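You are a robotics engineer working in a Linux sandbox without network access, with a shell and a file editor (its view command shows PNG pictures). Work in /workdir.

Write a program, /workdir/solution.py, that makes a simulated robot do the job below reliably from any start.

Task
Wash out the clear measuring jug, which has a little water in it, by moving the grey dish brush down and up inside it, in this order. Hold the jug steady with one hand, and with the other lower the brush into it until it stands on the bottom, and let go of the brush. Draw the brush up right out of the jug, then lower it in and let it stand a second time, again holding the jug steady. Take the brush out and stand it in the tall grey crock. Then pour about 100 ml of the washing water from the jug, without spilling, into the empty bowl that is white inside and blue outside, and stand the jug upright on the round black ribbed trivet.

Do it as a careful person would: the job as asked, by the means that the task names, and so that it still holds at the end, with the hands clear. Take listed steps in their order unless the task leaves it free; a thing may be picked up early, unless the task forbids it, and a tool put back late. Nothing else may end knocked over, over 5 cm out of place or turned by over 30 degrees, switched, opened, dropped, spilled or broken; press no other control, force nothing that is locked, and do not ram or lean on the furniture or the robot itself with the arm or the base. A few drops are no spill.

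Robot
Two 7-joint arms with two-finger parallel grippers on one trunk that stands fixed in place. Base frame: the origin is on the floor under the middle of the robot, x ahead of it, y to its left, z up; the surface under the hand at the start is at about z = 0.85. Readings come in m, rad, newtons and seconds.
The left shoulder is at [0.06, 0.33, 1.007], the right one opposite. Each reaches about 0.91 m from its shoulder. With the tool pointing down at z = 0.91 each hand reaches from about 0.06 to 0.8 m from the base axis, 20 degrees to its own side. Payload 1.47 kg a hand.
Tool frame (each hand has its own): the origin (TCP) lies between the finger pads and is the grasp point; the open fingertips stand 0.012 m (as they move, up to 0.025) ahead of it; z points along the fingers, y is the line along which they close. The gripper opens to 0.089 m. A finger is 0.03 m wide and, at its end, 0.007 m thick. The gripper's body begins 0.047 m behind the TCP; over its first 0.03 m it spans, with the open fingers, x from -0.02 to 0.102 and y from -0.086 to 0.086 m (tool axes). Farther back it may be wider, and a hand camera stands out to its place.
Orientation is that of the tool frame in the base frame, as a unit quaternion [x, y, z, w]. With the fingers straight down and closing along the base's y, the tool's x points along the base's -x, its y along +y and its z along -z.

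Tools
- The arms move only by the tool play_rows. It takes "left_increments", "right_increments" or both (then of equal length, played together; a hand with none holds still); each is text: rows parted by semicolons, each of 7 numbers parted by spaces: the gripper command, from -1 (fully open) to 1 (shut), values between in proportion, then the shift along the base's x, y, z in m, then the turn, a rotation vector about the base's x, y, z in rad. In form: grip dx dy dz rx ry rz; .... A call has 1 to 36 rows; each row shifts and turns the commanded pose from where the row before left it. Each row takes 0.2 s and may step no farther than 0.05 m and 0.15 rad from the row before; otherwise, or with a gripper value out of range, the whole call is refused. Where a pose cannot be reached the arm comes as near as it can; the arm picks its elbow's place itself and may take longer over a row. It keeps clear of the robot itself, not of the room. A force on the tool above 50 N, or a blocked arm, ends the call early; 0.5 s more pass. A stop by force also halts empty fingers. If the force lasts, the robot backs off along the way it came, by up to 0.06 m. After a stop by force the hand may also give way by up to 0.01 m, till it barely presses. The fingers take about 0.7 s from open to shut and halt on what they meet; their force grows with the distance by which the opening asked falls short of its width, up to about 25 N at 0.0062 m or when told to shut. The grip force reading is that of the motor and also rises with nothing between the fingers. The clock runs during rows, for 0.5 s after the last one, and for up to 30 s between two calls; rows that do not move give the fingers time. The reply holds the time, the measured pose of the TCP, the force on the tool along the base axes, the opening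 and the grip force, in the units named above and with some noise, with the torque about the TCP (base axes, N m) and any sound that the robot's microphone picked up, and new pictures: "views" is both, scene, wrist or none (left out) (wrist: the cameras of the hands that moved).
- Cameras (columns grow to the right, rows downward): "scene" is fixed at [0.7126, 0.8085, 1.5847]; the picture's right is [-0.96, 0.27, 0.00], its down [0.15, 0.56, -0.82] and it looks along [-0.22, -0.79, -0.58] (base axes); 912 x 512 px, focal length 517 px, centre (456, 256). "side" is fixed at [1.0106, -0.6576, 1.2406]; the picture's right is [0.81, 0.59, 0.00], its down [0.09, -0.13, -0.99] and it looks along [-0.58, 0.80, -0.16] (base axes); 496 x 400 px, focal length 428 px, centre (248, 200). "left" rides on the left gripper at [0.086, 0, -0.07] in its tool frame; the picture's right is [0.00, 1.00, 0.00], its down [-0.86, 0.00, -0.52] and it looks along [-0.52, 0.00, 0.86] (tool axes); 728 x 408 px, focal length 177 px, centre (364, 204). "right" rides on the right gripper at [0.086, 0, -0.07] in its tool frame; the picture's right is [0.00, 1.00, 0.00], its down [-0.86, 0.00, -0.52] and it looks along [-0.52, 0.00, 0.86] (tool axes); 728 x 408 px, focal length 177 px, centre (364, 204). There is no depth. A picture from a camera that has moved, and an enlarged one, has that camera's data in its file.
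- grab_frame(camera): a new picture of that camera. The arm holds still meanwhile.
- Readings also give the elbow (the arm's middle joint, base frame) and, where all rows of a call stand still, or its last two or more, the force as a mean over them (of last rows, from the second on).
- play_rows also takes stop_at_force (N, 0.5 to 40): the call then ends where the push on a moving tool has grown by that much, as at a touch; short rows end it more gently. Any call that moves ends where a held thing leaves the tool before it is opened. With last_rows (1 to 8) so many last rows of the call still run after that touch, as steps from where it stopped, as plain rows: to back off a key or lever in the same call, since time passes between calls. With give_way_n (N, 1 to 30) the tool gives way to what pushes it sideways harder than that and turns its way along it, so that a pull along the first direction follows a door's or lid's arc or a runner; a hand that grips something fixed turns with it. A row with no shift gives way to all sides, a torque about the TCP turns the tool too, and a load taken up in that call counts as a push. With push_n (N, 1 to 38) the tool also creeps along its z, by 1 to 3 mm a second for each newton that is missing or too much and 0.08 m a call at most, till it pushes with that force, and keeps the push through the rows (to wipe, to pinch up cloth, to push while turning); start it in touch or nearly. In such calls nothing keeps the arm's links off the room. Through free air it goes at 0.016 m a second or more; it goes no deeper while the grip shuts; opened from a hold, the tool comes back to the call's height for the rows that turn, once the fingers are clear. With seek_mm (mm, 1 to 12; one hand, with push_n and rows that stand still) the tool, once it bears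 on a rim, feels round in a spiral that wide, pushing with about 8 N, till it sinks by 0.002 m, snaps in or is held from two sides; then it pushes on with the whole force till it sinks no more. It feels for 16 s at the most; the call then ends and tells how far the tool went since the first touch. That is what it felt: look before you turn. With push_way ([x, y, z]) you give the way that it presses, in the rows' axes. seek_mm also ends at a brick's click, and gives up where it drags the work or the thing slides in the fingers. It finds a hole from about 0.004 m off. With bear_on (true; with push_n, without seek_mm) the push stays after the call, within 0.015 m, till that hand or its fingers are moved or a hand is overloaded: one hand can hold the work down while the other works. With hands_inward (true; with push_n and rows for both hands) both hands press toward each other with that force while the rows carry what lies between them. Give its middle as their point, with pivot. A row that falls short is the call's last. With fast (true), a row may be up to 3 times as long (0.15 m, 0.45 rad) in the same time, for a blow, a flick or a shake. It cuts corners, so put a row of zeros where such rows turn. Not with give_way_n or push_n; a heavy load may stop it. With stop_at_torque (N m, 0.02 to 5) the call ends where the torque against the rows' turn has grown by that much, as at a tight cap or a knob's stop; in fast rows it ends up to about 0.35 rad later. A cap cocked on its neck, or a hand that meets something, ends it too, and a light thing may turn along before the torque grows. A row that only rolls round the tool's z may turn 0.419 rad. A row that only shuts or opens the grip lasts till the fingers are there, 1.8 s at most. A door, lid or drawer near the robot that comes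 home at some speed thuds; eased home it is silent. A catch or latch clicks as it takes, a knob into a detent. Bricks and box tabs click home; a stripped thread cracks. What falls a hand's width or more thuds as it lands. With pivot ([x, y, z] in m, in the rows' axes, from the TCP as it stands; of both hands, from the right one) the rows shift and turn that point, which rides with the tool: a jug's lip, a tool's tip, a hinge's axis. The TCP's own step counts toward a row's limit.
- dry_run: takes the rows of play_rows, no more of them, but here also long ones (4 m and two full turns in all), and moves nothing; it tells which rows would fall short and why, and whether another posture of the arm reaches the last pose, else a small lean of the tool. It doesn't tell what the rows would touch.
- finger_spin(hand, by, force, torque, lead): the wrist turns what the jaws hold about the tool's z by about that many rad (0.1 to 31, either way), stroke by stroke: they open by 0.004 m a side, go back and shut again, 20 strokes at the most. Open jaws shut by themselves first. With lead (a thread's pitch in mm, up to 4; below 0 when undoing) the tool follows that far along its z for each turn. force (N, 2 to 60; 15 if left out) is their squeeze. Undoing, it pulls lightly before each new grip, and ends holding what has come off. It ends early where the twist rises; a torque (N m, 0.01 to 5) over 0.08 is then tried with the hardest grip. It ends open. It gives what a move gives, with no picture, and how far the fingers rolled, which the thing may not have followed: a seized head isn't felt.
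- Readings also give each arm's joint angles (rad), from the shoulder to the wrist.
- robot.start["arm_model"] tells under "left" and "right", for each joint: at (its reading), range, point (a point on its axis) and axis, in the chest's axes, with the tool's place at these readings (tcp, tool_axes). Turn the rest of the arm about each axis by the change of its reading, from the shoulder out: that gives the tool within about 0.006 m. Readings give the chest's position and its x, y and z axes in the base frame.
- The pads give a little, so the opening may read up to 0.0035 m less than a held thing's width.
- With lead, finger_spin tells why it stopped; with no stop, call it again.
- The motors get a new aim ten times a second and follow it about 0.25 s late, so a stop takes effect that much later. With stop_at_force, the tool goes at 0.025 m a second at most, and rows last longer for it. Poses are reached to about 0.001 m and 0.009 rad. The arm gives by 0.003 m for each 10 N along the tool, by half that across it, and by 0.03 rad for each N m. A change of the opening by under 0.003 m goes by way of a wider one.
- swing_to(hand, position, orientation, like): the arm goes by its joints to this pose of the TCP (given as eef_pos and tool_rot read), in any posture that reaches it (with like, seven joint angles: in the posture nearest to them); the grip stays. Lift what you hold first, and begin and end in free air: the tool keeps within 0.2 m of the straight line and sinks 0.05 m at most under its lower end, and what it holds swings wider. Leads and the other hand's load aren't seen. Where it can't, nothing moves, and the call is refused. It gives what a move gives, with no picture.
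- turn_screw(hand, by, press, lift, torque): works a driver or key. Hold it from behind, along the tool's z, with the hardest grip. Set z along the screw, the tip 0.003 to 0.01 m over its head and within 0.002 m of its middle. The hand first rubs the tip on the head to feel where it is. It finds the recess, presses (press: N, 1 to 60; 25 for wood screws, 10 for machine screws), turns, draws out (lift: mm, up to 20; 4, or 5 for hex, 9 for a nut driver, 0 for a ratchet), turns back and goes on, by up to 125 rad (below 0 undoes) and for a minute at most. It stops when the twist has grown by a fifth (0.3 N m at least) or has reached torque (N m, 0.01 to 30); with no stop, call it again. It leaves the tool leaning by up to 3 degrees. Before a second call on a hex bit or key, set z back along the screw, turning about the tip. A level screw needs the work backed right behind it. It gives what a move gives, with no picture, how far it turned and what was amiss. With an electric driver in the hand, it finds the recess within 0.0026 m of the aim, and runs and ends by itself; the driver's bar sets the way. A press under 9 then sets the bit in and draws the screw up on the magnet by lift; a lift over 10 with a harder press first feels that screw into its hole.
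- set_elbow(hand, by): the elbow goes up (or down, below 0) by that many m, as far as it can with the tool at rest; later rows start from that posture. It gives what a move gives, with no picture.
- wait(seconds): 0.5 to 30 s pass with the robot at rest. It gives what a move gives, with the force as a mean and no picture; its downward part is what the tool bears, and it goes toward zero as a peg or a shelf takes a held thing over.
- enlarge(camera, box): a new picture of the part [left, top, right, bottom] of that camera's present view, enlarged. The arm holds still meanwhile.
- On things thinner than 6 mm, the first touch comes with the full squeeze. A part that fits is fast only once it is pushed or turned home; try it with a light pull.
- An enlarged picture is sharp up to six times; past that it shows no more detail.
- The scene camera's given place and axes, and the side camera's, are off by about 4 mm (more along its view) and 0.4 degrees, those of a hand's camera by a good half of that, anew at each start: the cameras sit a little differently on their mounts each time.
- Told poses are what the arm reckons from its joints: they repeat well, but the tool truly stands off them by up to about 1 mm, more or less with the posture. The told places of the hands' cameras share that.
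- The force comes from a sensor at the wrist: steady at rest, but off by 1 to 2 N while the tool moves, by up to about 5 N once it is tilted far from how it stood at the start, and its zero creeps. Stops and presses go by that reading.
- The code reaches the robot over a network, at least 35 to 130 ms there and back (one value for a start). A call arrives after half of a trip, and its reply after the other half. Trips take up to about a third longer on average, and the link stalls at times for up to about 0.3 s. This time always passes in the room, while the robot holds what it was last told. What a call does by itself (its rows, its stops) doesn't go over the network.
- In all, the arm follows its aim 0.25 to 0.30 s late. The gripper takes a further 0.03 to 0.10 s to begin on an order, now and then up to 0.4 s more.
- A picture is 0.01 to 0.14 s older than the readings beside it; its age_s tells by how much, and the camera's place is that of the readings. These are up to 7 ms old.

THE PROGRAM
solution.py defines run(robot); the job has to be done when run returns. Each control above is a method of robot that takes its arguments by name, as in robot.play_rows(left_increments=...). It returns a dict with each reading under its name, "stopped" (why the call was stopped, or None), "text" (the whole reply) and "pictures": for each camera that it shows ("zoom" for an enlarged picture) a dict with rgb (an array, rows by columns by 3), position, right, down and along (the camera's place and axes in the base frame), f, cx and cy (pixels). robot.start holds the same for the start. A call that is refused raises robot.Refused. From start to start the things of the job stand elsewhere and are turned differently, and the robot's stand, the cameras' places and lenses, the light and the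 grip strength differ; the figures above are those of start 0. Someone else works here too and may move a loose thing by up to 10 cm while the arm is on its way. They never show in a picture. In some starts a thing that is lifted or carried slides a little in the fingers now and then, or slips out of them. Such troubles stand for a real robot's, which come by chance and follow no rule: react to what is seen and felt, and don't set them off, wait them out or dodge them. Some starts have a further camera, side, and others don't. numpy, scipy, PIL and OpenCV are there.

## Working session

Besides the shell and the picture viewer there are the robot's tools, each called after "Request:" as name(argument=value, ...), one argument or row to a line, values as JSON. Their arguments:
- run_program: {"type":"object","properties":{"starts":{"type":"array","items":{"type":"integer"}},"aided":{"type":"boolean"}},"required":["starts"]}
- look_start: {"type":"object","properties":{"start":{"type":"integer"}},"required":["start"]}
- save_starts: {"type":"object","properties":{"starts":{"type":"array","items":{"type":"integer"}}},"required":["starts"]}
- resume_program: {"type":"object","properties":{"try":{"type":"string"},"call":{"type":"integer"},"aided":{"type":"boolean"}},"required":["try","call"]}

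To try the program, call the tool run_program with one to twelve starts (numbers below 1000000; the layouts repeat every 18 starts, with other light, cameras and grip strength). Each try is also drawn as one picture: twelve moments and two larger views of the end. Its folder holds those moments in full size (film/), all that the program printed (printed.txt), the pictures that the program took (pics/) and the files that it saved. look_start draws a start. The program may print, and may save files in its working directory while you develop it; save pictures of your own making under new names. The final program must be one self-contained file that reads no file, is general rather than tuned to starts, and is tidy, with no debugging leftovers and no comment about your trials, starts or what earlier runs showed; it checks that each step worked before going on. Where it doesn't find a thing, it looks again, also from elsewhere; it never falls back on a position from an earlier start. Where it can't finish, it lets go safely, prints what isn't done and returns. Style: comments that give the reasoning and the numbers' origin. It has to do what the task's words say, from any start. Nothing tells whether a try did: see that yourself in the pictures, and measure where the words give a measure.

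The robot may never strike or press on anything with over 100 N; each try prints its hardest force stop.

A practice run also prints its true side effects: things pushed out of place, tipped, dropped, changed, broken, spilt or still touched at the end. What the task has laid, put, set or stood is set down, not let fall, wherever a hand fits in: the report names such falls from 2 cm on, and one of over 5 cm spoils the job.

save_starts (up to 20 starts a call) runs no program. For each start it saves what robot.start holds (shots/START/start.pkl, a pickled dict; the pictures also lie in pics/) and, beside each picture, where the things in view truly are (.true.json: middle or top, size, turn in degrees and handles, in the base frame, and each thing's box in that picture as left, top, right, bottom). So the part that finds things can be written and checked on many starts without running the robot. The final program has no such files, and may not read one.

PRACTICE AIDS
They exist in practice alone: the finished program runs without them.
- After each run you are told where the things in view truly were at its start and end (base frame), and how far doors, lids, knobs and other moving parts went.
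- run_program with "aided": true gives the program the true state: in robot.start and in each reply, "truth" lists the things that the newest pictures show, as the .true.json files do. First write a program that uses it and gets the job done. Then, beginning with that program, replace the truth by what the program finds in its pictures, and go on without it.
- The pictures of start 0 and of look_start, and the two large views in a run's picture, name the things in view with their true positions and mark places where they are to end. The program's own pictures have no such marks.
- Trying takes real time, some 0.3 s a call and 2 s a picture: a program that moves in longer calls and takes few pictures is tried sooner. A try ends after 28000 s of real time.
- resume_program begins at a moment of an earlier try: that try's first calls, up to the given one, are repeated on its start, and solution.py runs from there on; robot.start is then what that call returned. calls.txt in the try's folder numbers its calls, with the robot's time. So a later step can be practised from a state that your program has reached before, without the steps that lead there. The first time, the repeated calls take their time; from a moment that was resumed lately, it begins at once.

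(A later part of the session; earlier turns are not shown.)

```bash
cd /workdir; sed -n 305,395p src/4_eyes.py
```

```text
            vote = cv2.matchTemplate(part, kernel / len(pattern), cv2.TM_CCORR)
            votes[k] += cv2.dilate(vote, spread) + 0.1 * vote
    best, grid, poses = votes.max(0), grid[reach:-reach, reach:-reach], []
    for _ in range(count):
        row, column = np.unravel_index(best.argmax(), best.shape)
        poses.append(standing(grid[row, column], yaws[votes[:, row, column].argmax()]))
        best[norm(grid - grid[row, column]) < 0.04] = -np.inf
    return poses


class Guess:
    """A thing's pose with the doubt about it: three shifts along, and three turns about, the
    axes of pivot, which is a pose in the thing's frame."""

    def __init__(self, pose, doubt, pivot=np.eye(4)):
        self.pose, self.doubt, self.pivot = pose, np.array(doubt, float), pivot

    def poses(self, draws):
        change = draws * self.doubt
        return (self.pose @ self.pivot @ shift(change[..., :3]) @ turn(change[..., 3:])
                @ inverse(self.pivot))

    def fit(self, views, shape, finest=0.0004):
        """The pose in which the outline matches the pictures best. Random poses are drawn ever
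        closer round the best ones, on edges that are blurred ever less."""
        random, free = np.random.default_rng(0), np.count_nonzero(self.doubt)
        mean, scatter = np.zeros(6), np.diag(np.sign(self.doubt))
        for blur in np.geomspace(0.6 * max(self.doubt[:3]), finest, 8 + free):
            draws = random.multivariate_normal(mean, scatter, 50 * free)
            draws[0] = mean
            poses = self.poses(draws)
            scores = sum(view.match(shape, poses, blur).mean(1) for view in views)
            # What the pictures leave open stays where it was expected.
            order = np.argsort(0.003 * norm(draws) ** 2 - scores)
            best = draws[order[:len(order) // 8]]
            mean, scatter = best.mean(0), 0.8 * np.cov(best.T) + 0.25 * scatter
        return poses[order[0]]

    def sighting(self, view, shape):
        """The same for one picture alone, allowing for the error of its camera."""
        doubt = np.hypot(self.doubt, np.repeat([view.error(place(self.pose)), 0], 3))
        pose = Guess(self.pose, doubt, self.pivot).fit([view], shape)
        return Sighting(view, pose, view.match(shape, pose[None], 0.0004)[0],
                        max(view.sight(shape, pose), IN_SIGHT))


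Sighting = namedtuple("Sighting", "view pose matches sight")


def clarity(sightings):
    """The match of what is in sight. A scrap of an outline matches anywhere, so the added 0.1
    asks more of it."""
    return (sum(seen.matches.mean() for seen in sightings)
            / (sum(seen.sight for seen in sightings) + 0.1))


def likeliest(views, shape, groups):
    """Of many groups of like poses, the best pose of each of the four that match best. The poses
    are rough, so the edges are blurred by 4 mm."""
    scores = np.zeros(np.shape(groups)[:2])
    for view in views:
        scores += [view.match(shape, poses, 0.004).mean(1) for poses in groups]
    return [groups[k][scores[k].argmax()] for k in np.argsort(-scores.max(1))[:4]]


class Eyes:
    """Takes the pictures and finds the things in them. Each thing that is found on the counter
    also tells how the cameras truly sit, since its size and the counter's height are known."""

    def __init__(self, robot, hands, things):
        self.robot, self.things = robot, things
        self.hands = {hand.name: hand for hand in hands}
        self.plain = {camera: robot.start["pictures"][camera] for camera in CAMERAS}
        self.mounts, self.covariance = {}, np.diag(MOUNT_ERRORS.ravel() ** 2)
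        for camera, picture in self.plain.items():
            pose = tool_pose(*(np.array(picture[k]) for k in ("position", "along", "down")))
            self.mounts[camera] = inverse(self.carrier(camera)) @ pose

    def carrier(self, camera):
        return self.hands[camera].pose if camera in self.hands else np.eye(4)

    def view(self, camera, picture, target):
        """The picture, with all marked as hidden that the arms and the crock put before target."""
        view = View(camera, picture, self)
        clouds = [cloud for hand in self.hands.values() for cloud in hand.hulls()]
        if "crock" in self.things and norm(place(self.things["crock"])[:2] - target[:2]) > 0.07:
            clouds.append(carry(self.things["crock"], np.vstack(
                [circle(CROCK_RIM + 0.003, z, 16) for z in (0, CROCK_HEIGHT)])))
        for cloud in clouds:
            if 0.04 < norm(cloud.mean(0) - view.eye) < norm(target - view.eye) + 0.1:
                view.block(cloud)
```

```bash
cd /workdir; cat src/5_job.py | head -330
```

```text
# ---------------------------------------------------------------------------------------------
# The job
# ---------------------------------------------------------------------------------------------

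WANTED = 100   # ml
WATER = 120    # ml, from its level in the jug; it only sets the tilts, the bowl is measured
PORTION = 50   # ml; 6 degrees of tilt, so even a tilt that is misjudged by as much is not too far
STEEPEST = 92 * DEG
# Openings that leave 0.012 to 0.018 m on each side of the part that is to be taken.
OPEN_FOR_BRUSH, OPEN_FOR_HANDLE, OPEN_FOR_RIM = 0.05, 0.058, 0.04
ON_BRUSH, ON_RIM = 0.024, 0.008
BACK_OFF = 0.07
LIFT = 0.12   # 0.05 m clear of the bowl's rim, for a load that slides down in the fingers
TRIES = 5
# Where the hands look from after a step has failed: how far ahead, and how far to their side.
LOOKOUTS = ((0.25, 0.45), (0.3, 0.3), (0.42, 0.17), (0.52, 0.35))


def least_cost(plans):
    return plans[0].cost if plans else np.inf


class Job:
    """Each step starts from whatever state it finds, so that it can be taken up again."""

    def __init__(self, robot):
        self.things = {}
        self.origins = {}           # where each thing was last taken up from the counter
        readings = dict(robot.start)
        self.hands = left, right = [Hand(robot, name, readings, self.things)
                                    for name in ("left", "right")]
        left.other, right.other = right, left
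        self.eyes = Eyes(robot, self.hands, self.things)
        self.jug_hand, self.brush_hand = self.hands
        self.steadied = False
        self.brush_let_go = False   # it has been stood somewhere, but not looked at since
        self.brush_seen_in = None   # the hollow that the brush has just been seen to stand in
        self.jug_grasp = None       # the tool in the jug's frame, when the jug was taken up
        self.poured = 0

    def survey(self):
        # The plainest things first: the place that one takes up is then ruled out for the next.
        self.eyes.survey([name for name in ("crock", "bowl", "trivet", "jug", "brush")
                          if name not in self.things])
        if self.things["trivet"][1, 3] < self.things["crock"][1, 3]:
            self.brush_hand, self.jug_hand = self.hands

    def has_moved(self, name, limit=0.012):
        before = self.things[name]
        self.eyes.locate(name)
        move, rotation = difference(before, self.things[name])
        return norm(move) > limit or norm(rotation) > 8 * DEG

    def has_slid(self, hand, tolerant=False):
        """Look how the load sits in the hand. If tolerant, up to 6 mm and 6 degrees are put
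        down to the eyes."""
        shape = drained_jug_outline if self.poured else LOOKS[hand.load].shape
        pose = self.eyes.load(hand.name, shape)
        move, rotation = difference(hand.pose, pose @ inverse(hand.hold))
        if tolerant and norm(move) < 0.006 and norm(rotation) < 6 * DEG:
            return False
        self.things[hand.load], hand.hold = pose, inverse(hand.pose) @ pose
        return True

    def begin(self, hand, ways, *details, **options):
        """Begin one of the ways (see Hand.begin). The other hand, unless it steadies the jug,
        first makes room: it waits 0.3 m to its own side of where they start."""
        other = hand.other
        lack = 0.3 - other.side * (other.pose[1, 3] - np.mean([way[0][1, 3] for way in ways]))
        if lack > 0.03 and not self.steadied:
            aside = [[shift([x, other.side * lack, z]) @ other.pose]
                     for z in (0, 0.07, 0.14) for x in (0, -0.05, 0.05)]
            other.begin(aside, 0.1 * np.arange(len(aside)), [other.gap], ["side"])
        return hand.begin(ways, *details, **options)

    def approach(self, hand, name, begin):
        """Begin a way to a thing and look at it again from there, until it has stayed put.
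        Returns the way, corrected by that last and closest look."""
        for _ in range(4):
            planned = self.things[name]
            way = begin()
            if not self.has_moved(name):
                way = self.things[name] @ inverse(planned) @ way
                hand.way_out = way[0]
                return way
        raise Trouble(f"the {name} does not stay in one place")

    def close_in(self, hand, name, before, grasp):
        """Bring the open fingers round a thing, and look whether it is still there. The hand may
        hide it now, so only seeing it elsewhere counts."""
        hand.move((before, STEADY))
        hand.feel_way_to(grasp)
        seen = self.eyes.near_last_place(name)
        if seen is not None and norm(place(seen) - place(self.things[name])) > 0.012:
            self.things[name] = seen
            raise Trouble(f"the {name} has been moved")
        self.origins[name] = self.things[name]

    def back_off(self, hand):
        goal, hand.way_out = hand.way_out, None
        if goal is not None:
            hand.move((goal, STEADY))

    def park(self, hand, reach=0.3, width=0.3):
        """Take an empty hand up and out to its own side, looking down."""
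        spots = itertools.product((reach, reach + 0.08), (width, width + 0.1), (0.38, 0.46))
        ways = [[tool_pose([x, hand.side * y, TABLE + z], -Z, Y)] for x, y, z in spots]
        hand.begin(ways, 0.1 * np.arange(len(ways)), [hand.gap], ["side"])

    def put_back(self, hand):
        """Set the load down where it was taken up."""
        ways = []
        for yaw in np.arange(0, 360, 30) * DEG:
            end = self.origins[hand.load] @ turn(Z * yaw) @ inverse(hand.hold)
            ways.append([raised(end, LIFT), end, backed(end, BACK_OFF)])
        self.begin(hand, ways, [0] * len(ways), [OPEN_FOR_RIM] * 3, ["counter"], switch=1)
        self.set_down(hand, LIFT + 0.02)

    def set_down(self, hand, depth):
        hand.touch_down(depth)
        hand.way_out = backed(hand.pose, BACK_OFF)
        hand.let_go(hand.gap + 0.032)
        self.back_off(hand)

    def rearrange(self, hand, name, grasps, changes, gap):
        """Take a thing wherever the hand gets at it, and set it down so that it is handier. The
        grasps, and the changes of its pose with their costs, are given in the thing's frame."""
        def begin():
            ways, costs = [], []
            for grasp, (change, cost) in itertools.product(grasps, changes):
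                old, new = self.things[name] @ grasp, self.things[name] @ change @ grasp
                ways.append([raised(old, BACK_OFF), old, raised(old, 0.045), raised(new, 0.045), new])
                costs.append(cost)
            return self.begin(hand, ways, costs, [gap] * 5, [name, "counter"], switch=1)

        way = self.approach(hand, name, begin)
        hand.set_gap(gap)
        self.close_in(hand, name, *way[:2])
        hand.take(name)
        hand.move((way[2], GENTLE), (way[3], STEADY), (raised(way[4], 0.01), GENTLE))
        hand.touch_down(0.01)
        hand.way_out = raised(hand.pose, BACK_OFF)
        hand.let_go(gap)
        self.back_off(hand)

    # ----- The jug held steady

    def open_for_jug(self, grasp):
        on_rim = norm((place(grasp) - place(self.things["jug"]))[:2]) < JUG_RIM + 0.01
        return OPEN_FOR_RIM if on_rim else OPEN_FOR_HANDLE

    def way_to_jug(self, grasp):
        pose = self.things["jug"] @ grasp
        return [backed(pose, BACK_OFF), pose]

    def close_in_on_jug(self, begin):
        hand = self.jug_hand
        way = self.approach(hand, "jug", begin)
        hand.set_gap(self.open_for_jug(way[1]))
        self.close_in(hand, "jug", *way[:2])
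        return way

    def steady_jug(self):
        """Hold the jug where it stands, in a way that leaves room for the brush: by the handle,
        or by the rim if the handle points away or to the side that the brush comes from."""
        hand, other = self.jug_hand, self.brush_hand
        grasps, costs = zip(*(
            [(handle_grasp(pitch * DEG, side), 0.3 * (side < 0))
             for pitch in (20, 35, 50, 70) for side in (1, -1)]
            + [(rim_grasp(where * DEG, lean * DEG, side), 1)
               for where in (-135, -110, -85, -60, 60, 85, 110, 135)
               for lean in (-45, 45) for side in (1, -1)]))

        def dipping(plan):
            twin = copy(other)
            twin.other = hand.after(plan, self.open_for_jug(plan.way[-1]) - 0.035)
            return least_cost(twin.plans(*self.ways_into("jug", twin)))

        def begin():
            ways = [self.way_to_jug(grasp) for grasp in grasps]
            return self.begin(hand, ways, costs, [OPEN_FOR_RIM] * 2, ["jug"], sequel=dipping)

        self.eyes.locate("jug")
        self.close_in_on_jug(begin)
        hand.grip("jug")
        self.steadied = True

    def free_jug(self):
        self.steadied = False
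        self.jug_hand.let_go(self.open_for_jug(self.jug_hand.pose))
        self.back_off(self.jug_hand)

    # ----- The brush

    def find_brush(self):
        """Tells which hollow the brush stands in; None if it lies on the counter."""
        head = carry(self.things["brush"], HEAD_MIDDLE[None])[0]
        for hollow in HOLLOWS:
            if norm((head - place(self.things[hollow]))[:2]) < JUG_RIM:
                pose = self.eyes.standing_brush(hollow)
                if pose is not None:
                    self.things["brush"] = pose
                    return hollow
        self.eyes.locate("brush")
        return None

    def take_brush(self):
        hand = self.brush_hand
        if hand.load:
            return
        hollow, self.brush_seen_in = self.brush_seen_in or self.find_brush(), None
        hand.set_gap(OPEN_FOR_BRUSH)
        way = self.reach_standing_brush(hollow) if hollow else self.reach_lying_brush()
        hand.take("brush")
        hand.way_out = way[-1]
        hand.move((way[2], GENTLE), *((pose, STEADY) for pose in way[3:]))
        hand.way_out = None

    def reach_lying_brush(self):
        hand = self.brush_hand
        # At 10 degrees the pads' edges lie along the rising handle, which gives the best hold.
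        slants = np.array([10, 20, 0, 30])

        def options(brush):
            roll = np.arctan2(-brush[2, 1], brush[2, 2])
            grasps = [brush_grasp(brush, slant * DEG, roll) for slant in slants]
            ways = [[raised(grasp, z) for z in (0.1, 0, 0.02, LIFT)] for grasp in grasps]
            return (ways, abs(slants - 12) / 15, [OPEN_FOR_BRUSH] * 2 + [ON_BRUSH] * 2,
                    ["brush", "counter"], 1)

        def cost_after(change):
            twin = copy(hand)
            twin.things = {**self.things, "brush": self.things["brush"] @ change}
            return least_cost(twin.plans(*options(twin.things["brush"])))

        def begin():
            return self.begin(hand, *options(self.things["brush"]))

        try:
            way = self.approach(hand, "brush", begin)
        except NoWay:
            # Its tail is too close to something for the hand's camera: draw it out of there.
            grasps = [tool_pose(X * x + Z * 0.029, -Z, Y * side)
                      for x in (-0.06, -0.02, 0.02) for side in (1, -1)]
            changes = shift([(0.05, 0, 0), (0.08, 0, 0), (0.03, 0.06, 0), (0.03, -0.06, 0)])
            changes = [(change, min(cost_after(change), 9) + 0.3 * k)
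                       for k, change in enumerate(changes)]
            self.rearrange(hand, "brush", grasps, changes, OPEN_FOR_BRUSH)
            way = self.approach(hand, "brush", begin)
        self.close_in(hand, "brush", *way[:2])
        return way

    def hanging(self, hollow, back, height, beside):
        """The brush upright with its lowest point at that height, and its back to that side. In
        the jug it gives way by up to 0.016 m to the knuckles of a hand that pinches the rim."""
        foot = place(self.things[hollow])[:2]
        away = foot - place(backed(beside.pose, 0.04))[:2]
        foot = foot + unit(away) * np.clip(0.095 - norm(away), 0, 0.016)
        return standing(foot, back, TABLE + height + 0.026) @ HANGING

    def reach_standing_brush(self, hollow):
        hand, (floor, _, top, _) = self.brush_hand, HOLLOWS[hollow]
        for _ in range(3):
            brush, before = self.things["brush"], hand.pose
            # Where its back faces once the brush has been set upright by the shortest turn.
            frame = (brush @ inverse(HANGING))[:3, :3]
            back = np.arctan2(frame[1, 0] - frame[0, 1], frame[0, 0] + frame[1, 1])
            out = [self.hanging(hollow, back, z, hand.other) for z in (floor + 0.05, top + 0.06)]
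            out.insert(0, between(raised(brush, 0.008), out[0], 1, 0.15)[0])
            ways, costs = [], []
            # The oval handle rolls in the fingers unless they close along one of its axes.
            for slant, roll, skew, short in itertools.product(
                    (0, 10, 20, 30, 40), (-90, 0, 90, 180), (-20, 0, 20), (0, 0.02)):
                grasp = brush_grasp(brush, slant * DEG, (roll + skew) * DEG)
                ways.append([backed(grasp, BACK_OFF - short), grasp,
                             *(pose @ inverse(brush) @ grasp for pose in out)])
                costs.append(abs(slant - 20) / 60 + abs(skew) / 25 + abs(roll) / 180 + 15 * short)
            way = self.begin(hand, ways, costs, [OPEN_FOR_BRUSH] * 2 + [ON_BRUSH] * 3,
                             ["brush", hollow, "counter"], switch=1)
            if norm(place(hand.pose) - place(before)) < 0.05:
                break
            if self.find_brush() != hollow:
                raise Trouble(f"the brush is not in the {hollow}")
        hand.way_out = way[0]
        hand.feel_way_to(way[1])
        return way

    def ways_into(self, hollow, hand):
        """The brush over the hollow, down inside, leaning against the rim, and the hand back off.
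        With its bristles down (roll 180) the brush does not roll when it is let go."""
        floor, _, top, _ = HOLLOWS[hollow]
        ways, costs = [], []
        for roll, side in itertools.product((180, 150, 210, 90, 270), range(0, 360, 15)):
            rest = standing(place(self.things[hollow]), side * DEG) @ leaning_brush(hollow, roll * DEG)
            poses = [self.hanging(hollow, (side + roll) * DEG, z, hand.other)
                     for z in (top + 0.06, floor + 0.05)]
            way = [pose @ inverse(hand.hold) for pose in (*poses, raised(rest, 0.01), rest)]
            # The last pose is only a reserve of reach: when it is let go the brush settles by up
            # to 4 degrees, and the hand has to get at it again.
            reserve = turn(heading((side + 90) * DEG) * 4 * DEG) @ way[-1]
            reserve[:3, 3] = place(way[-1])
            ways.append(way + [backed(way[-1], BACK_OFF), backed(reserve, BACK_OFF + 0.01)])
            # From the crock it must not lean over the jug, which is lifted next.
            room = norm((place(way[-1]) - place(self.things["jug"]))[:2])
            costs.append(abs(roll - 180) / 40 + (hollow == "crock") * 20 * max(0.22 - room, 0))
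        # For the same reason the open hand should have room to spare there.
        spare = hand.tool_spare(np.array(ways)[:, 3], OPEN_FOR_BRUSH, None, hand.hold, [hollow])
        costs += 2 * np.exp(-spare.clip(0) / 0.012)
        return ways, costs, [ON_BRUSH] * 4 + [OPEN_FOR_BRUSH] * 2, [hollow, "counter"], 3

    def bring_brush_over(self, hollow):
        return self.begin(self.brush_hand, *self.ways_into(hollow, self.brush_hand))

    def stand_brush(self, hollow):
        hand = self.brush_hand
        self.bring_brush_over(hollow)
        if hollow == "crock" and self.has_moved("crock"):
            self.bring_brush_over(hollow)
        self.has_slid(hand)
        way = self.bring_brush_over(hollow)
        hand.way_out = way[0]
        hand.feel_way_to(way[1])
        if hollow == "crock" and self.has_moved("crock"):
            raise Trouble("the crock is not round the brush")
        hand.move((way[2], GENTLE))
        if not hand.touch_down(0.035):
            raise Trouble(f"the brush did not meet the bottom of the {hollow}")
        hand.way_out = backed(hand.pose, BACK_OFF)
        hand.let_go(OPEN_FOR_BRUSH)
        self.brush_let_go = True
```

```bash
cd /workdir; sed -n 331,560p src/5_job.py
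```

```text
        self.back_off(hand)
        hand.call("wait", seconds=1)

    def check_brush(self, hollow):
        """If the brush is not to be seen at all, only this look is repeated, from elsewhere."""
        self.brush_seen_in = self.find_brush()
        self.brush_let_go = False
        if self.brush_seen_in != hollow:
            raise Trouble(f"the brush does not stand in the {hollow}")

    def wash(self):
        if not self.brush_let_go:
            self.take_brush()
            if not self.steadied:
                self.steady_jug()
            self.stand_brush("jug")
        self.check_brush("jug")

    def put_brush_away(self):
        if not self.brush_let_go:
            self.take_brush()
            if self.steadied:
                self.free_jug()
                self.park(self.jug_hand)
            self.eyes.locate("crock")
            self.stand_brush("crock")
            self.park(self.brush_hand)
        self.check_brush("crock")

    # ----- Pouring

    def ways_onto_trivet(self, grasp, short):
        """The trivet may be at the end of the arm's reach, which is less higher up: the jug comes
        down from the shoulder's side, and may stand that much short of the middle."""
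        middle = place(self.things["trivet"])
        inward = heading(bearing(self.jug_hand.arm.shoulder - middle))
        ends = [standing(middle + short * inward, yaw, TABLE + TRIVET_HEIGHT) @ grasp
                for yaw in np.arange(0, 360, 15) * DEG]
        return [[shift(0.035 * inward) @ raised(end, 0.09), raised(end, 0.02), end] for end in ends]

    def pouring_ways(self, grasp):
        """For each side of the bowl: over it, tilted, upright again, and on to the trivet with
        the wrist as near to the shoulder as it can be."""
        ends = np.array(self.ways_onto_trivet(grasp, 0.01))
        last = ends[norm(place(backed(ends[:, -1], 0.27)) - self.jug_hand.arm.shoulder).argmin()]
        return [[pouring(self.things["bowl"], side, tilt * DEG) @ grasp
                 for tilt in (0, 30, 60, 86, 60, 30, 0)] + list(last)
                for side in np.arange(0, 360, 20) * DEG]

    def take_jug(self):
        """Held by the handle, the jug's weight twists it between the pads with 0.27 N m, more
        than a weak grip may bear. Pinched by the wall beside the handle, it twists half as much
        even when it is tilted, so that grasp comes first."""
        hand = self.jug_hand
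        grasps = [(rim_grasp(sign * 45 * DEG, sign * lean * DEG, side), abs(lean - 45) / 90)
                  for sign in (1, -1) for lean in (45, 20, -25) for side in (1, -1)]

        def begin(limit):
            ways, costs = [], []
            for grasp, cost in grasps:
                first = self.way_to_jug(grasp)
                ways += [[*first, raised(first[1], LIFT), *way] for way in self.pouring_ways(grasp)]
                costs += [cost] * (len(ways) - len(costs))
            return self.begin(hand, ways, costs, [OPEN_FOR_RIM] * 2 + [ON_RIM] * 11,
                              ["jug", "bowl", "trivet", "counter"], switch=1,
                              sequel=lambda plan: 0 if plan.cost < limit else np.inf)

        self.eyes.locate("jug")
        try:
            # A plan that costs over 2 has next to no reserve of reach or of room.
            way = self.close_in_on_jug(lambda: begin(2))
        except NoWay:
            self.turn_jug()
            # The handle gives 0.09 m more reach.
            grasps.append((handle_grasp(25 * DEG), 3))
            way = self.close_in_on_jug(lambda: begin(np.inf))
        hand.take("jug")
        self.jug_grasp = inverse(hand.hold)
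        hand.move((way[2], GENTLE))
        hand.way_out = None

    def check_jug(self, tolerant=True):
        """Tells whether the jug has slid. The pads reach 0.025 m down its wall; once it has slid
        by a third of that, or hangs askew, it is put back to be taken anew."""
        hand = self.jug_hand
        slid = self.has_slid(hand, tolerant)
        move, rotation = difference(self.jug_grasp, inverse(hand.hold))
        if norm(move) > 0.008 or norm(rotation) > 20 * DEG:
            self.back_off(hand)
            self.put_back(hand)
            raise Trouble("the jug slid in the fingers")
        return slid

    def turn_jug(self):
        """Turn the jug on the spot, its handle as far towards the shoulder as can be done."""
        hand = self.jug_hand
        best = bearing(carry(inverse(self.things["jug"]), hand.arm.shoulder[None])[0])
        grasps = [rim_grasp(where * DEG, lean * DEG, side) for where in (-130, -90, -50, 50, 90, 130)
                  for lean in (-25, 0, 25) for side in (1, -1)]
        changes = [(turn(Z * angle), 1.5 * max(abs(wrap(angle - best)), 45 * DEG))
                   for angle in np.array([-120, -90, -60, -30, 30, 60, 90, 120]) * DEG]
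        self.rearrange(hand, "jug", grasps, changes, OPEN_FOR_RIM)

    def pour(self):
        """Pour in portions. After each the jug goes back to 60 degrees, short of the 68 at which
        the water reaches the lip, and the bowl is measured once its ripples have died down."""
        hand = self.jug_hand
        if not hand.load:
            self.take_jug()
        self.check_jug()
        for _ in range(3):
            ways = self.pouring_ways(inverse(hand.hold))
            self.begin(hand, ways, [0] * len(ways), [hand.gap] * 10, ["bowl", "trivet", "counter"])
            if not self.has_moved("bowl"):
                break
        self.check_jug(tolerant=False)
        side = bearing(self.things["jug"][:3, 0])

        def tilted(angle):
            return pouring(self.things["bowl"], side, angle) @ inverse(hand.hold)

        hand.way_out = tilted(0)
        hand.move((tilted(30 * DEG), STEADY), (tilted(60 * DEG), STEADY))
        extra = 0   # how much more tilt than expected the last portion took
        for _ in range(7):
            if self.check_jug():
                extra = 0
            if self.has_moved("bowl", 0.025):
                raise Trouble("the bowl is not under the jug")
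            aim = min(self.poured + PORTION, WANTED)
            tilt = min(tilt_that_leaves(WATER - aim) + extra, STEEPEST)
            hand.move((tilted(66 * DEG), GENTLE), (tilted(tilt), POURING))
            hand.call("wait", seconds=3)
            hand.move((tilted(60 * DEG), STEADY))
            hand.call("wait", seconds=2)
            seen = self.eyes.water_in_bowl()
            self.poured = aim if seen is None else max(seen, self.poured)
            if self.poured > 0.94 * WANTED or tilt == STEEPEST:
                break
            extra = tilt - tilt_that_leaves(WATER - self.poured)
        hand.move((tilted(30 * DEG), STEADY), (tilted(0), STEADY))
        hand.way_out = None

    def put_jug_away(self):
        hand = self.jug_hand

        def begin():
            # The ribs reach 0.03 m further than the jug's foot.
            ways, costs = zip(*((way + [backed(way[-1], BACK_OFF)], 60 * short)
                                for short in (0, 0.01, 0.025)
                                for way in self.ways_onto_trivet(inverse(hand.hold), short)))
            return self.begin(hand, ways, costs, [hand.gap] * 4, ["trivet", "counter"], switch=2)

        if not hand.load:
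            if self.eyes.jug_on_trivet():
                return
            self.take_jug()
        self.has_slid(hand, tolerant=True)
        begin()
        self.has_slid(hand)
        way = self.approach(hand, "trivet", begin)
        hand.move((way[1], STEADY))
        if not hand.touch_down(0.032) or self.has_moved("trivet"):
            raise Trouble("the trivet is not under the jug")
        hand.way_out = backed(hand.pose, BACK_OFF)
        self.free_jug()
        self.park(hand)
        if not self.eyes.jug_on_trivet():
            raise Trouble("the jug is not seen on the trivet")

    # ----- When a step has not worked

    def recover(self, attempt):
        """Get clear of the things, and take the empty hands to where they see them anew."""
        self.brush_seen_in = None
        if attempt > 1:
            self.steadied = False
        for hand in (self.brush_hand, self.jug_hand):
            if hand is self.jug_hand and self.steadied:
                continue
            with suppress(Trouble):
                if not hand.load:
                    hand.set_gap(min(hand.gap + 0.03, OPEN_FOR_HANDLE))
                self.back_off(hand)
            with suppress(Trouble):
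                if not hand.load:
                    self.park(hand, *LOOKOUTS[attempt % len(LOOKOUTS)])

    def give_up(self):
        """Set down what the hands hold, if possible where it was taken up, and withdraw."""
        self.recover(TRIES)
        for hand in self.hands:
            with suppress(Trouble):
                if hand.load:
                    self.put_back(hand)
            with suppress(Trouble):
                if hand.load:
                    self.set_down(hand, hand.pose[2, 3] - TABLE)
        self.recover(TRIES)


def run(robot):
    job = Job(robot)
    steps = [(job.survey, "find the things"),
             (job.wash, "stand the brush in the jug"),
             (job.wash, "stand the brush in the jug a second time"),
             (job.put_brush_away, "stand the brush in the crock"),
             (job.pour, "pour 100 ml into the bowl"),
             (job.put_jug_away, "stand the jug on the trivet")]
    for k, (step, aim) in enumerate(steps):
        for attempt in range(TRIES):
            try:
                if attempt:
                    job.recover(attempt)
                step()
                break
            except Trouble as trouble:
                print(f"Trying to {aim}: {trouble}.")
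        else:
            job.give_up()
            print("Not done: " + "; ".join(aim for _, aim in steps[k:]) + ".")
            return
    verdict = "Done" if abs(job.poured - WANTED) < 0.2 * WANTED else "Done but for the amount"
    print(f"{verdict}: the bowl holds about {job.poured:.0f} ml.")
```

```bash
cd /workdir; cat src/2_arm.py src/3_hand.py
```

```text
# ---------------------------------------------------------------------------------------------
# Model of an arm
# ---------------------------------------------------------------------------------------------

FULL_GAP = 0.089

# Balls that cover the links as the pictures show them: the number of the joint that carries
# the ball, its place from the shoulder with all joints at zero (arm straight up), its radius.
LINK_BALLS = np.array([
    (1, 0, 0, -0.18, 0.065), (1, 0, 0, -0.09, 0.065), (1, 0, 0, 0, 0.068),
    (2, 0, 0.065, 0, 0.06), (2, 0, 0.05, 0.09, 0.06), (2, 0, 0, 0.16, 0.06),
    (3, 0.02, 0, 0.23, 0.06), (3, 0.052, 0, 0.293, 0.06),
    (4, 0.052, 0.07, 0.293, 0.058), (4, 0, 0.045, 0.35, 0.058), (4, -0.025, 0, 0.41, 0.055),
    (5, -0.025, 0, 0.49, 0.055), (5, -0.025, -0.04, 0.56, 0.05), (5, -0.025, -0.055, 0.63, 0.048),
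    (6, -0.025, 0, 0.636, 0.05), (6, -0.101, 0, 0.63, 0.052), (6, -0.101, 0, 0.68, 0.047),
    (7, -0.101, 0, 0.725, 0.052)])


def fingertip(gap):
    """How far the fingertips stand ahead of the TCP: they swing on links of 0.055 m, from the
    0.012 m given for the open hand to 0.025 m."""
    return np.sqrt(0.055 ** 2 - (gap / 2 - 0.009) ** 2) - 0.030


def hand_balls(gap):
    """Balls (x, y, z, radius) in the tool frame round the gripper at this opening."""
    tip, half = fingertip(gap), gap / 2
    balls = [(0.086, 0, -0.072, 0.022), (0.055, 0, -0.1, 0.018), (-0.04, 0, -0.095, 0.03)]
    for side in (-1, 1):
        balls += [(0, side * 0.018, -0.12, 0.042), (0, side * 0.022, -0.08, 0.036),
                  (0, side * (half + 0.022), tip - 0.064, 0.022),
                  (0, side * (half + 0.006), tip - 0.032, 0.016)]
        balls += [(x, side * (half + 0.003), tip - 0.008, 0.009) for x in (-0.008, 0.008)]
    return np.array(balls)


def hand_hulls(gap):
    """The corners of fingers, knuckles, body and camera: closer than the balls, for what they
    hide in the pictures."""
    tip, half = fingertip(gap), gap / 2
    finger = [(half, tip + 0.002), (half + 0.01, tip + 0.002), (half, tip - 0.042),
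              (half + 0.022, tip - 0.042)]
    knuckle = [(half + 0.004, tip - 0.036), (half + 0.02, tip - 0.036), (half + 0.04, tip - 0.055),
               (half + 0.04, tip - 0.07), (0.045, -0.1), (0.012, -0.08)]
    hulls = [[(x, side * y, z) for y, z in part for x in (-0.017, 0.017)]
             for part in (finger, knuckle) for side in (-1, 1)]
    hulls.append([(x, side * y, z) for y, z in ((0.03, -0.05), (0.055, -0.08), (0.055, -0.17))
                  for x in (-0.039, 0.039) for side in (-1, 1)])
    hulls.append(list(itertools.product((0.06, 0.105), (-0.02, 0.02), (-0.1, -0.055))))
    return [np.array(hull) for hull in hulls]


class Arm:
    """Kinematics from robot.start["arm_model"], for many postures at once."""

    def __init__(self, model, chest):
        self.low, self.high = np.array(model["range"]).T
        # The arm is stretched at 0.4 rad of the elbow; the controller does not bend it further.
        self.low[3] = 0.55
        self.points = np.array(model["point"]) + chest
        self.axes = unit(np.array(model["axis"]))
        self.tool = shift(np.array(model["tcp"]) + chest)
        self.tool[:3, :3] = Rotation.from_matrix(np.array(model["tool_axes"]).T).as_matrix()
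        _, self.tool, self.points, self.axes = self.links(-np.array(model["at"]))
        self.shoulder = self.points[0]

    def links(self, q):
        """How each link has moved from its zero, the tool's pose, the joints' places and axes."""
        moved, frames = np.eye(4), []
        for angle, point, axis in zip(np.moveaxis(q, -1, 0), self.points, self.axes):
            twist = np.zeros((4, 4))
            twist[:3, :3] = np.cross(np.eye(3), axis)
            twist[:3, 3] = np.cross(point, axis)
            angle = np.asarray(angle)[..., None, None]
            moved = moved @ (np.eye(4) + np.sin(angle) * twist
                             + (1 - np.cos(angle)) * (twist @ twist))
            frames.append(moved)
        frames = np.stack(frames, -3)
        points = np.einsum("...kij,kj->...ki", frames[..., :3, :3], self.points) + place(frames)
        axes = np.einsum("...kij,kj->...ki", frames[..., :3, :3], self.axes)
        return frames, moved @ self.tool, points, axes

    def step(self, q, goal, damping=1e-5):
        """The least change of the joints that leads to the goal, which is how the robot itself
        follows rows, and the distance that was left."""
        _, tool, points, axes = self.links(q)
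        r = goal[..., :3, :3] @ tool[..., :3, :3].swapaxes(-1, -2)
        sine = (r[..., [2, 0, 1], [1, 2, 0]] - r[..., [1, 2, 0], [2, 0, 1]]) / 2
        angle = np.arctan2(norm(sine), (np.einsum("...ii", r) - 1) / 2)
        error = np.concatenate([place(goal) - place(tool), unit(sine) * angle[..., None]], -1)
        rates = np.concatenate([np.cross(axes, place(tool)[..., None, :] - points), axes], -1)
        square = rates.swapaxes(-1, -2) @ rates + damping * np.eye(6)
        return (rates @ np.linalg.solve(square, error[..., None]))[..., 0], norm(error)

    def solve(self, q, goal):
        """Postures that reach the goals from the guesses q, and which of them are usable."""
        for damping in np.geomspace(0.05, 1e-5, 18):
            change, error = self.step(q, goal, damping)
            q = q + change / np.maximum(1, norm(change))[..., None]
        middle = (self.low + self.high) / 2
        q = middle + wrap(q - middle)
        return q, (error < 0.002) & (self.slack(q) > 0)

    def slack(self, q):
        """How far the joint nearest to its end stands from it."""
        return np.minimum(q - self.low, self.high - q).min(-1)

    def link_balls(self, q):
        """The middles of the links' balls, and the tool's pose."""
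        frames, tool, _, _ = self.links(q)
        frames = frames[..., LINK_BALLS[:, 0].astype(int) - 1, :, :]
        at_zero = LINK_BALLS[:, 1:4] + self.shoulder
        return np.einsum("...kij,kj->...ki", frames[..., :3, :3], at_zero) + place(frames), tool


# ---------------------------------------------------------------------------------------------
# Planning and moving
# ---------------------------------------------------------------------------------------------

# The longest shift and turn of a row (the robot allows 0.05 m and 0.15 rad).
BRISK, STEADY, GENTLE, CREEPING = (0.04, 0.13), (0.028, 0.09), (0.01, 0.05), (0.0025, 0.02)
POURING = (0.01, 0.02)
THINNEST = {"brush": 0.009, "jug": 0.0012}
Plan = namedtuple("Plan", "way first last cost")   # first and last are postures
IS_FINGER = hand_balls(0)[:, 3] < 0.017


def distances(a, b):
    """Between each of the points a (..., n, 3) and each of the points b (..., m, 3)."""
    square = ((a * a).sum(-1)[..., None] + (b * b).sum(-1)[..., None, :]
              - 2 * a @ b.swapaxes(-1, -2))
    return np.sqrt(np.maximum(square, 0))


def tool_balls(tool, gap, load, hold):
    """The middles and radii of the balls round the gripper and, if it has one, round its load."""
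    own, more = hand_balls(gap), LOAD_BALLS.get(load, np.zeros((0, 4)))
    middles = np.concatenate([carry(tool, own[:, :3]), carry(tool @ hold, more[:, :3])], -2)
    return middles, np.r_[own[:, 3], more[:, 3]]


class Hand:
    """One arm with its gripper: its readings, the choice of its moves, and the moves."""

    def __init__(self, robot, name, readings, things):
        self.robot, self.name, self.readings, self.things = robot, name, readings, things
        self.arm = Arm(readings["arm_model"][name], np.array(readings["chest position"]))
        self.side = np.sign(self.arm.shoulder[1])
        self.other = None
        self.command = -1.0
        self.load = None        # the name of the thing that is carried
        self.hold = np.eye(4)   # its pose in the tool frame
        self.way_out = None     # where it backs off to from among the things
        self.random = np.random.default_rng(0)

    @property
    def pose(self):
        pose = shift(self.readings[self.name + "_eef_pos"])
        pose[:3, :3] = Rotation.from_quat(self.readings[self.name + "_tool_rot"]).as_matrix()
        return pose

    @property
    def q(self):
        return np.array(self.readings[self.name + "_joint angles"])

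    @property
    def gap(self):
        return self.readings[self.name + "_finger_gap"]

    def balls(self):
        """The middles and radii of the balls round the whole arm as it stands."""
        middles, radii = tool_balls(self.pose, self.gap, self.load, self.hold)
        return np.vstack([self.arm.link_balls(self.q)[0], middles]), np.r_[LINK_BALLS[:, 4], radii]

    def hulls(self):
        """Clouds of points whose hulls make up the arm as it stands."""
        globe = np.vstack([circle(np.cos(a), np.sin(a), 10) for a in np.linspace(-1.3, 1.3, 6)])
        links = zip(self.arm.link_balls(self.q)[0], LINK_BALLS[:, 4])
        return ([middle + globe * radius for middle, radius in links]
                + [carry(self.pose, hull) for hull in hand_hulls(self.gap)])

    def clearances(self, middles, load, near):
        """How far points are from each obstacle."""
        x, y, z = np.moveaxis(middles, -1, 0)
        # Things that are no part of the job are not searched for. Those among the job's things
        # are low (dishes, cutlery, a tray); tall ones (tins, cartons) stand behind them.
        back = max(pose[0, 3] for pose in self.things.values()) + 0.13 if self.things else 0
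        gaps = {"counter": z - TABLE - (0 if "counter" in near else 0.06),
                "back": np.maximum(back - x, z - TABLE - 0.22),
                "pole": np.hypot(x + 0.1, y) - 0.06}
        for name, pose in self.things.items():
            if name in (load, self.load, self.other.load):
                continue
            if name == "brush":
                balls = LOAD_BALLS[name]
                gaps[name] = (distances(middles, carry(pose, balls[:, :3])) - balls[:, 3]).min(-1)
                continue
            gaps[name] = np.inf
            for offset, radius, height in COLUMNS[name]:
                foot = carry(pose, X[None] * offset)[0]
                out, up = np.hypot(x - foot[0], y - foot[1]) - radius, z - foot[2] - height
                gap = np.where((out > 0) & (up > 0), np.hypot(out, up), np.maximum(out, up))
                gaps[name] = np.minimum(gaps[name], gap)
        others, radii = self.other.balls()
        # Where the other arm is, is known to 1 mm: it needs less of a margin.
        gaps["other arm"] = (distances(middles, others) - radii).min(-1) + 0.007
        return gaps

    def spare(self, middles, radii, load, near=(), touching=None):
        """The room that balls have beyond their safety margin; below 0 they are too close. The
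        things named in near get no margin, and the balls marked as touching may meet them."""
        least = np.inf
        for name, gap in self.clearances(middles, load, near).items():
            if name in near:
                # Room towards what the hand works on is scarce by nature: it counts fourfold.
                gap = np.where(touching, np.inf, 4 * (gap - radii))
            else:
                gap = gap - radii - 0.012
            least = np.minimum(least, gap.min(-1))
        return least

    def tool_spare(self, tool, gap, load, hold, near=()):
        middles, radii = tool_balls(tool, gap, load, hold)
        touching = np.r_[IS_FINGER, np.ones(len(radii) - len(IS_FINGER), bool)]
        return self.spare(middles, radii, load, near, touching)

    def arm_spare(self, q, load, hold):
        """The same for the links, and for the wrist, hand and load towards their own arm."""
        middles, tool = self.arm.link_balls(q)
        radii = LINK_BALLS[:, 4]
        ends, sizes = tool_balls(tool, FULL_GAP, load, hold)
        ends = np.concatenate([middles[..., 13:, :], ends[..., sizes > 0.01, :]], -2)
        gaps = (distances(ends, middles[..., :12, :]) - radii[:12]
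                - np.r_[radii[13:], sizes[sizes > 0.01]][:, None])
        own = np.minimum(gaps[..., :7].min((-1, -2)), 3 * gaps[..., 5:, 7:].min((-1, -2)))
        return np.minimum(own, self.spare(middles[..., 5:, :], radii[5:] + 0.01, load))

    def posture_spare(self, q):
        """The same for the whole arm with what it holds. The jug also has to stay upright."""
        tool = self.arm.links(q)[1]
        room = np.minimum(self.tool_spare(tool, self.gap, self.load, self.hold),
                          self.arm_spare(q, self.load, self.hold))
        if self.load == "jug":
            room = np.where((tool @ self.hold)[..., 2, 2] > np.cos(15 * DEG), room, -1)
        return room

    def plans(self, ways, costs, gaps, near, switch=np.inf, start=None):
        """Those of the ways (lists of tool poses, joined by straight lines) that the arm can
        follow, each in its best posture, the best first. gaps gives the opening on the way to each
        pose. At the pose numbered switch the hand lets its load go, or takes up the first thing in
        near. start is the only posture to try."""
        ways, costs = np.array(ways), np.array(costs, float)
        holds, later = np.tile(self.hold, (len(ways), 1, 1)), None
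        if not self.load and switch < len(gaps):
            holds, later = inverse(ways[:, switch]) @ self.things[near[0]], near[0]
        loads = [self.load if k <= switch else later for k in range(len(gaps))]
        for k in range(start is not None, len(gaps)):
            clear = self.tool_spare(ways[:, k], gaps[k], loads[k], holds, near) > 0
            ways, costs, holds = ways[clear], costs[clear], holds[clear]
        if not len(ways):
            return []
        path = [(0, ways[:, 0])] if start is None else []
        for k in range(1, len(gaps)):
            path += [(k, poses) for poses in between(ways[:, k - 1], ways[:, k], 0.04, 0.16)]
        spare = np.min([self.tool_spare(poses, gaps[k], loads[k], holds, near)
                        for k, poses in path], 0)
        which = np.flatnonzero(spare > 0)
        if start is None:
            which = np.repeat(which, int(np.clip(2000 // max(len(which), 1), 5, 120)))
            q, usable = self.arm.solve(self.guesses(len(which)), ways[which, 0])
            q, which = q[usable], which[usable]
        else:
            q = np.tile(start, (len(which), 1))
        first, spare = q, spare[which]
        slack, effort = np.full(len(q), np.inf), np.zeros(len(q))
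        for k, poses in path:
            if not len(q):
                return []
            change = self.arm.step(q, poses[which])[0]
            rest, error = self.arm.step(q + change, poses[which])
            q = q + change + rest
            effort = effort + norm(change) ** 2
            slack = np.minimum(slack, self.arm.slack(q))
            spare = np.minimum(spare, self.arm_spare(q, loads[k], holds[which]))
            # A big change of the joints for one small step marks a singular posture.
            good = (spare > 0) & (slack > 0.04) & (error < 0.04) & (norm(change) < 0.75)
            q, first, which, spare, slack, effort = (
                a[good] for a in (q, first, which, spare, slack, effort))
        # An arm that is twisted about its long links is hard to get on from.
        total = (costs[which] + 2 * np.exp(-spare / 0.015) + 2 * np.exp(-slack / 0.2)
                 + 0.25 * effort + 0.12 * norm(first - self.q) + 0.04 * norm(first[:, [2, 4]]) ** 2)
        order = np.argsort(total)
        order = order[np.sort(np.unique(which[order], return_index=True)[1])]
        return [Plan(ways[which[k]], first[k], q[k], total[k]) for k in order]

    def begin(self, ways, costs, gaps, near, switch=np.inf, sequel=lambda plan: 0):
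        """Go to the first pose of the best way, and return that way. One that begins close by
        is reached in a straight line, which also keeps the jug upright; else the arm takes the
        posture that suits the way best. sequel gives the cost of what has to follow a plan."""
        def ranked(plans):
            rated = ((plan.cost + sequel(plan), plan) for plan in plans[:25])
            usable = itertools.islice((pair for pair in rated if pair[0] < np.inf), 4)
            return [plan for _, plan in sorted(usable, key=lambda pair: pair[0])]

        def from_here(ways, costs):
            return self.plans([[self.pose, *way] for way in ways], costs, [self.gap, *gaps],
                              near, switch + 1, self.q) if len(ways) else []

        ways = np.array(ways)
        move, rotation = difference(self.pose, ways[:, 0])
        close = (norm(move) < 0.13) & (norm(rotation) < 0.7) & (costs < np.min(costs) + 2)
        close |= self.load == "jug"
        for plan in ranked(from_here(ways[close], (costs + 0.5 * norm(rotation))[close])):
            self.move((plan.way[1], STEADY))
            return plan.way[1:]
        for plan in ranked(self.plans(ways, costs, gaps, near, switch)):
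            with suppress(NoWay):
                self.travel(self.route(plan.first))
                if abs(self.q - plan.first).max() < 0.12 or from_here([plan.way], [0]):
                    return plan.way
        raise NoWay(f"the {self.name} hand cannot get to the {near[0]}")

    def after(self, plan, gap):
        """A stand-in for this hand as it would be at the end of a plan."""
        twin = copy(self)
        twin.readings = {
            self.name + "_eef_pos": place(plan.way[-1]), self.name + "_finger_gap": gap,
            self.name + "_tool_rot": quaternion(plan.way[-1]),
            self.name + "_joint angles": plan.last}
        return twin

    def guesses(self, count):
        """Postures to solve from: some like the present one, the others with the elbow up."""
        q = self.random.uniform([-2, -1.3, -1.3, 0.9, -2.5, -0.5, -3],
                                [2, 0.7, 1.3, 2.4, 2.5, 2.4, 3], (count, 7))
        q[::4] = self.q + self.random.normal(0, 0.3, q[::4].shape)
        return q

    def route(self, goal):
        """Postures between which the arm can go straight by its joints, ending with the goal."""
        start = self.q

        def clear(a, b, count):
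            q = a[:, None] + (b - a)[:, None] * np.linspace(0, 1, count)[:, None]
            # The way keeps 0.02 m more than the margin, except close to ends that have less.
            need = np.minimum(0.02, np.minimum(ends[0] + 0.05 * norm(q - start),
                                               ends[1] + 0.05 * norm(q - goal)))
            return (self.posture_spare(q) > need).all(1)

        ends = self.posture_spare(np.array([start, goal])) - 0.004
        if clear(start[None], goal[None], 60)[0]:
            return [goal]
        for spread, parts in itertools.product((0.3, 0.6, 1.0, 1.5), ([0.5], [0.1, 0.9])):
            vias = (start + (goal - start) * np.array(parts)[:, None]
                    + self.random.normal(0, spread, (250, len(parts), 7)))
            vias = np.clip(vias, self.arm.low + 0.15, self.arm.high - 0.15)
            routes = np.concatenate([np.tile(start, (250, 1, 1)), vias,
                                     np.tile(goal, (250, 1, 1))], 1)
            routes = routes[np.argsort(norm(np.diff(routes, axis=1)).sum(1))]
            for count, keep in ((8, 250), (50, 20)):
                routes = routes[:keep]
                for k in range(len(parts) + 1):
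                    routes = routes[clear(routes[:, k], routes[:, k + 1], count)]
            if len(routes):
                return list(routes[0, 1:])
        raise NoWay(f"the {self.name} arm is hemmed in")

    def travel(self, route):
        """swing_to does not see the room, and may stray 0.2 m from a long way. So the route is
        gone through in swings of at most 0.13 m and 0.6 rad, which leave it nothing to choose."""
        q = self.q
        for goal in route:
            track = place(self.arm.links(np.linspace(self.q, goal, 15))[1])
            size = max(norm(np.diff(track, axis=0)).sum() / 0.13, abs(goal - self.q).max() / 0.6)
            for swings in range(int(size) + 1, 0, -1):
                planned, actual = self.posture_spare(np.linspace([q, self.q], goal, 30)).min(0)
                if actual < min(planned - 0.005, 0) or abs(self.q - q).max() > 0.7:
                    raise NoWay(f"the {self.name} arm did not take the posture asked for")
                q = self.q + (goal - self.q) / swings
                tool = self.arm.links(q)[1]
                self.call("swing_to", hand=self.name, position=place(tool).tolist(),
                          orientation=quaternion(tool).tolist(), like=q.tolist())

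    def call(self, control, **arguments):
        try:
            self.readings.update(getattr(self.robot, control)(**arguments))
        except self.robot.Refused as refusal:
            raise NoWay(f"{control} was refused: {refusal}") from None
        if self.load:
            self.things[self.load] = self.pose @ self.hold
            if self.gap < THINNEST[self.load]:
                name, self.load = self.load, None
                raise Trouble(f"the {name} slipped out of the {self.name} hand")
        if self.readings["stopped"]:
            raise Trouble(self.readings["stopped"])

    def play(self, rows, **options):
        for k in range(0, len(rows), 36):
            text = "; ".join(" ".join(f"{value:.5f}" for value in (self.command, *row))
                             for row in rows[k:k + 36])
            self.call("play_rows", **{self.name + "_increments": text}, **options)

    def move(self, *legs, **options):
        """Go in straight lines; each leg is a pose and a pace."""
        poses = [self.pose]
        for goal, pace in legs:
            poses += between(poses[-1], goal, *pace)
        rows = [np.concatenate(difference(a, b)) for a, b in zip(poses, poses[1:])]
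        if np.abs(rows).sum() > 0.003:
            self.play(rows, **options)
        move, rotation = difference(self.pose, poses[-1])
        if norm(move) > 0.008 or norm(rotation) > 0.05:
            raise Trouble(f"the {self.name} hand fell short of its goal")

    def feel_way_to(self, goal):
        """Move slowly and stop at the first touch: a thing may have been moved into the way."""
        self.move((goal, GENTLE), stop_at_force=4)

    def touch_down(self, depth):
        """Lower the load by at most that much; tells whether it came to stand on something.
        2.5 N is just above the error of the force reading while the tool moves."""
        try:
            self.move((raised(self.pose, -depth), CREEPING), stop_at_force=2.5)
        except Trouble as stop:
            if "as much as was asked" in str(stop):
                return True
            raise
        return False

    def set_gap(self, gap):
        command, self.command = self.command, 1 - 2 * gap / FULL_GAP
        if command != self.command or abs(self.gap - gap) > 0.005:
            self.play(np.zeros((2, 6)))

    def grip(self, name):
        """Shut the fingers. All that they are to take is between 0.003 and 0.025 m thick."""
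        self.set_gap(0)
        if not THINNEST[name] < self.gap < 0.03:
            raise Trouble(f"the {self.name} hand missed the {name}")

    def take(self, name):
        self.grip(name)
        self.load, self.hold = name, inverse(self.pose) @ self.things[name]

    def let_go(self, gap):
        self.load = None
        self.set_gap(gap)
```

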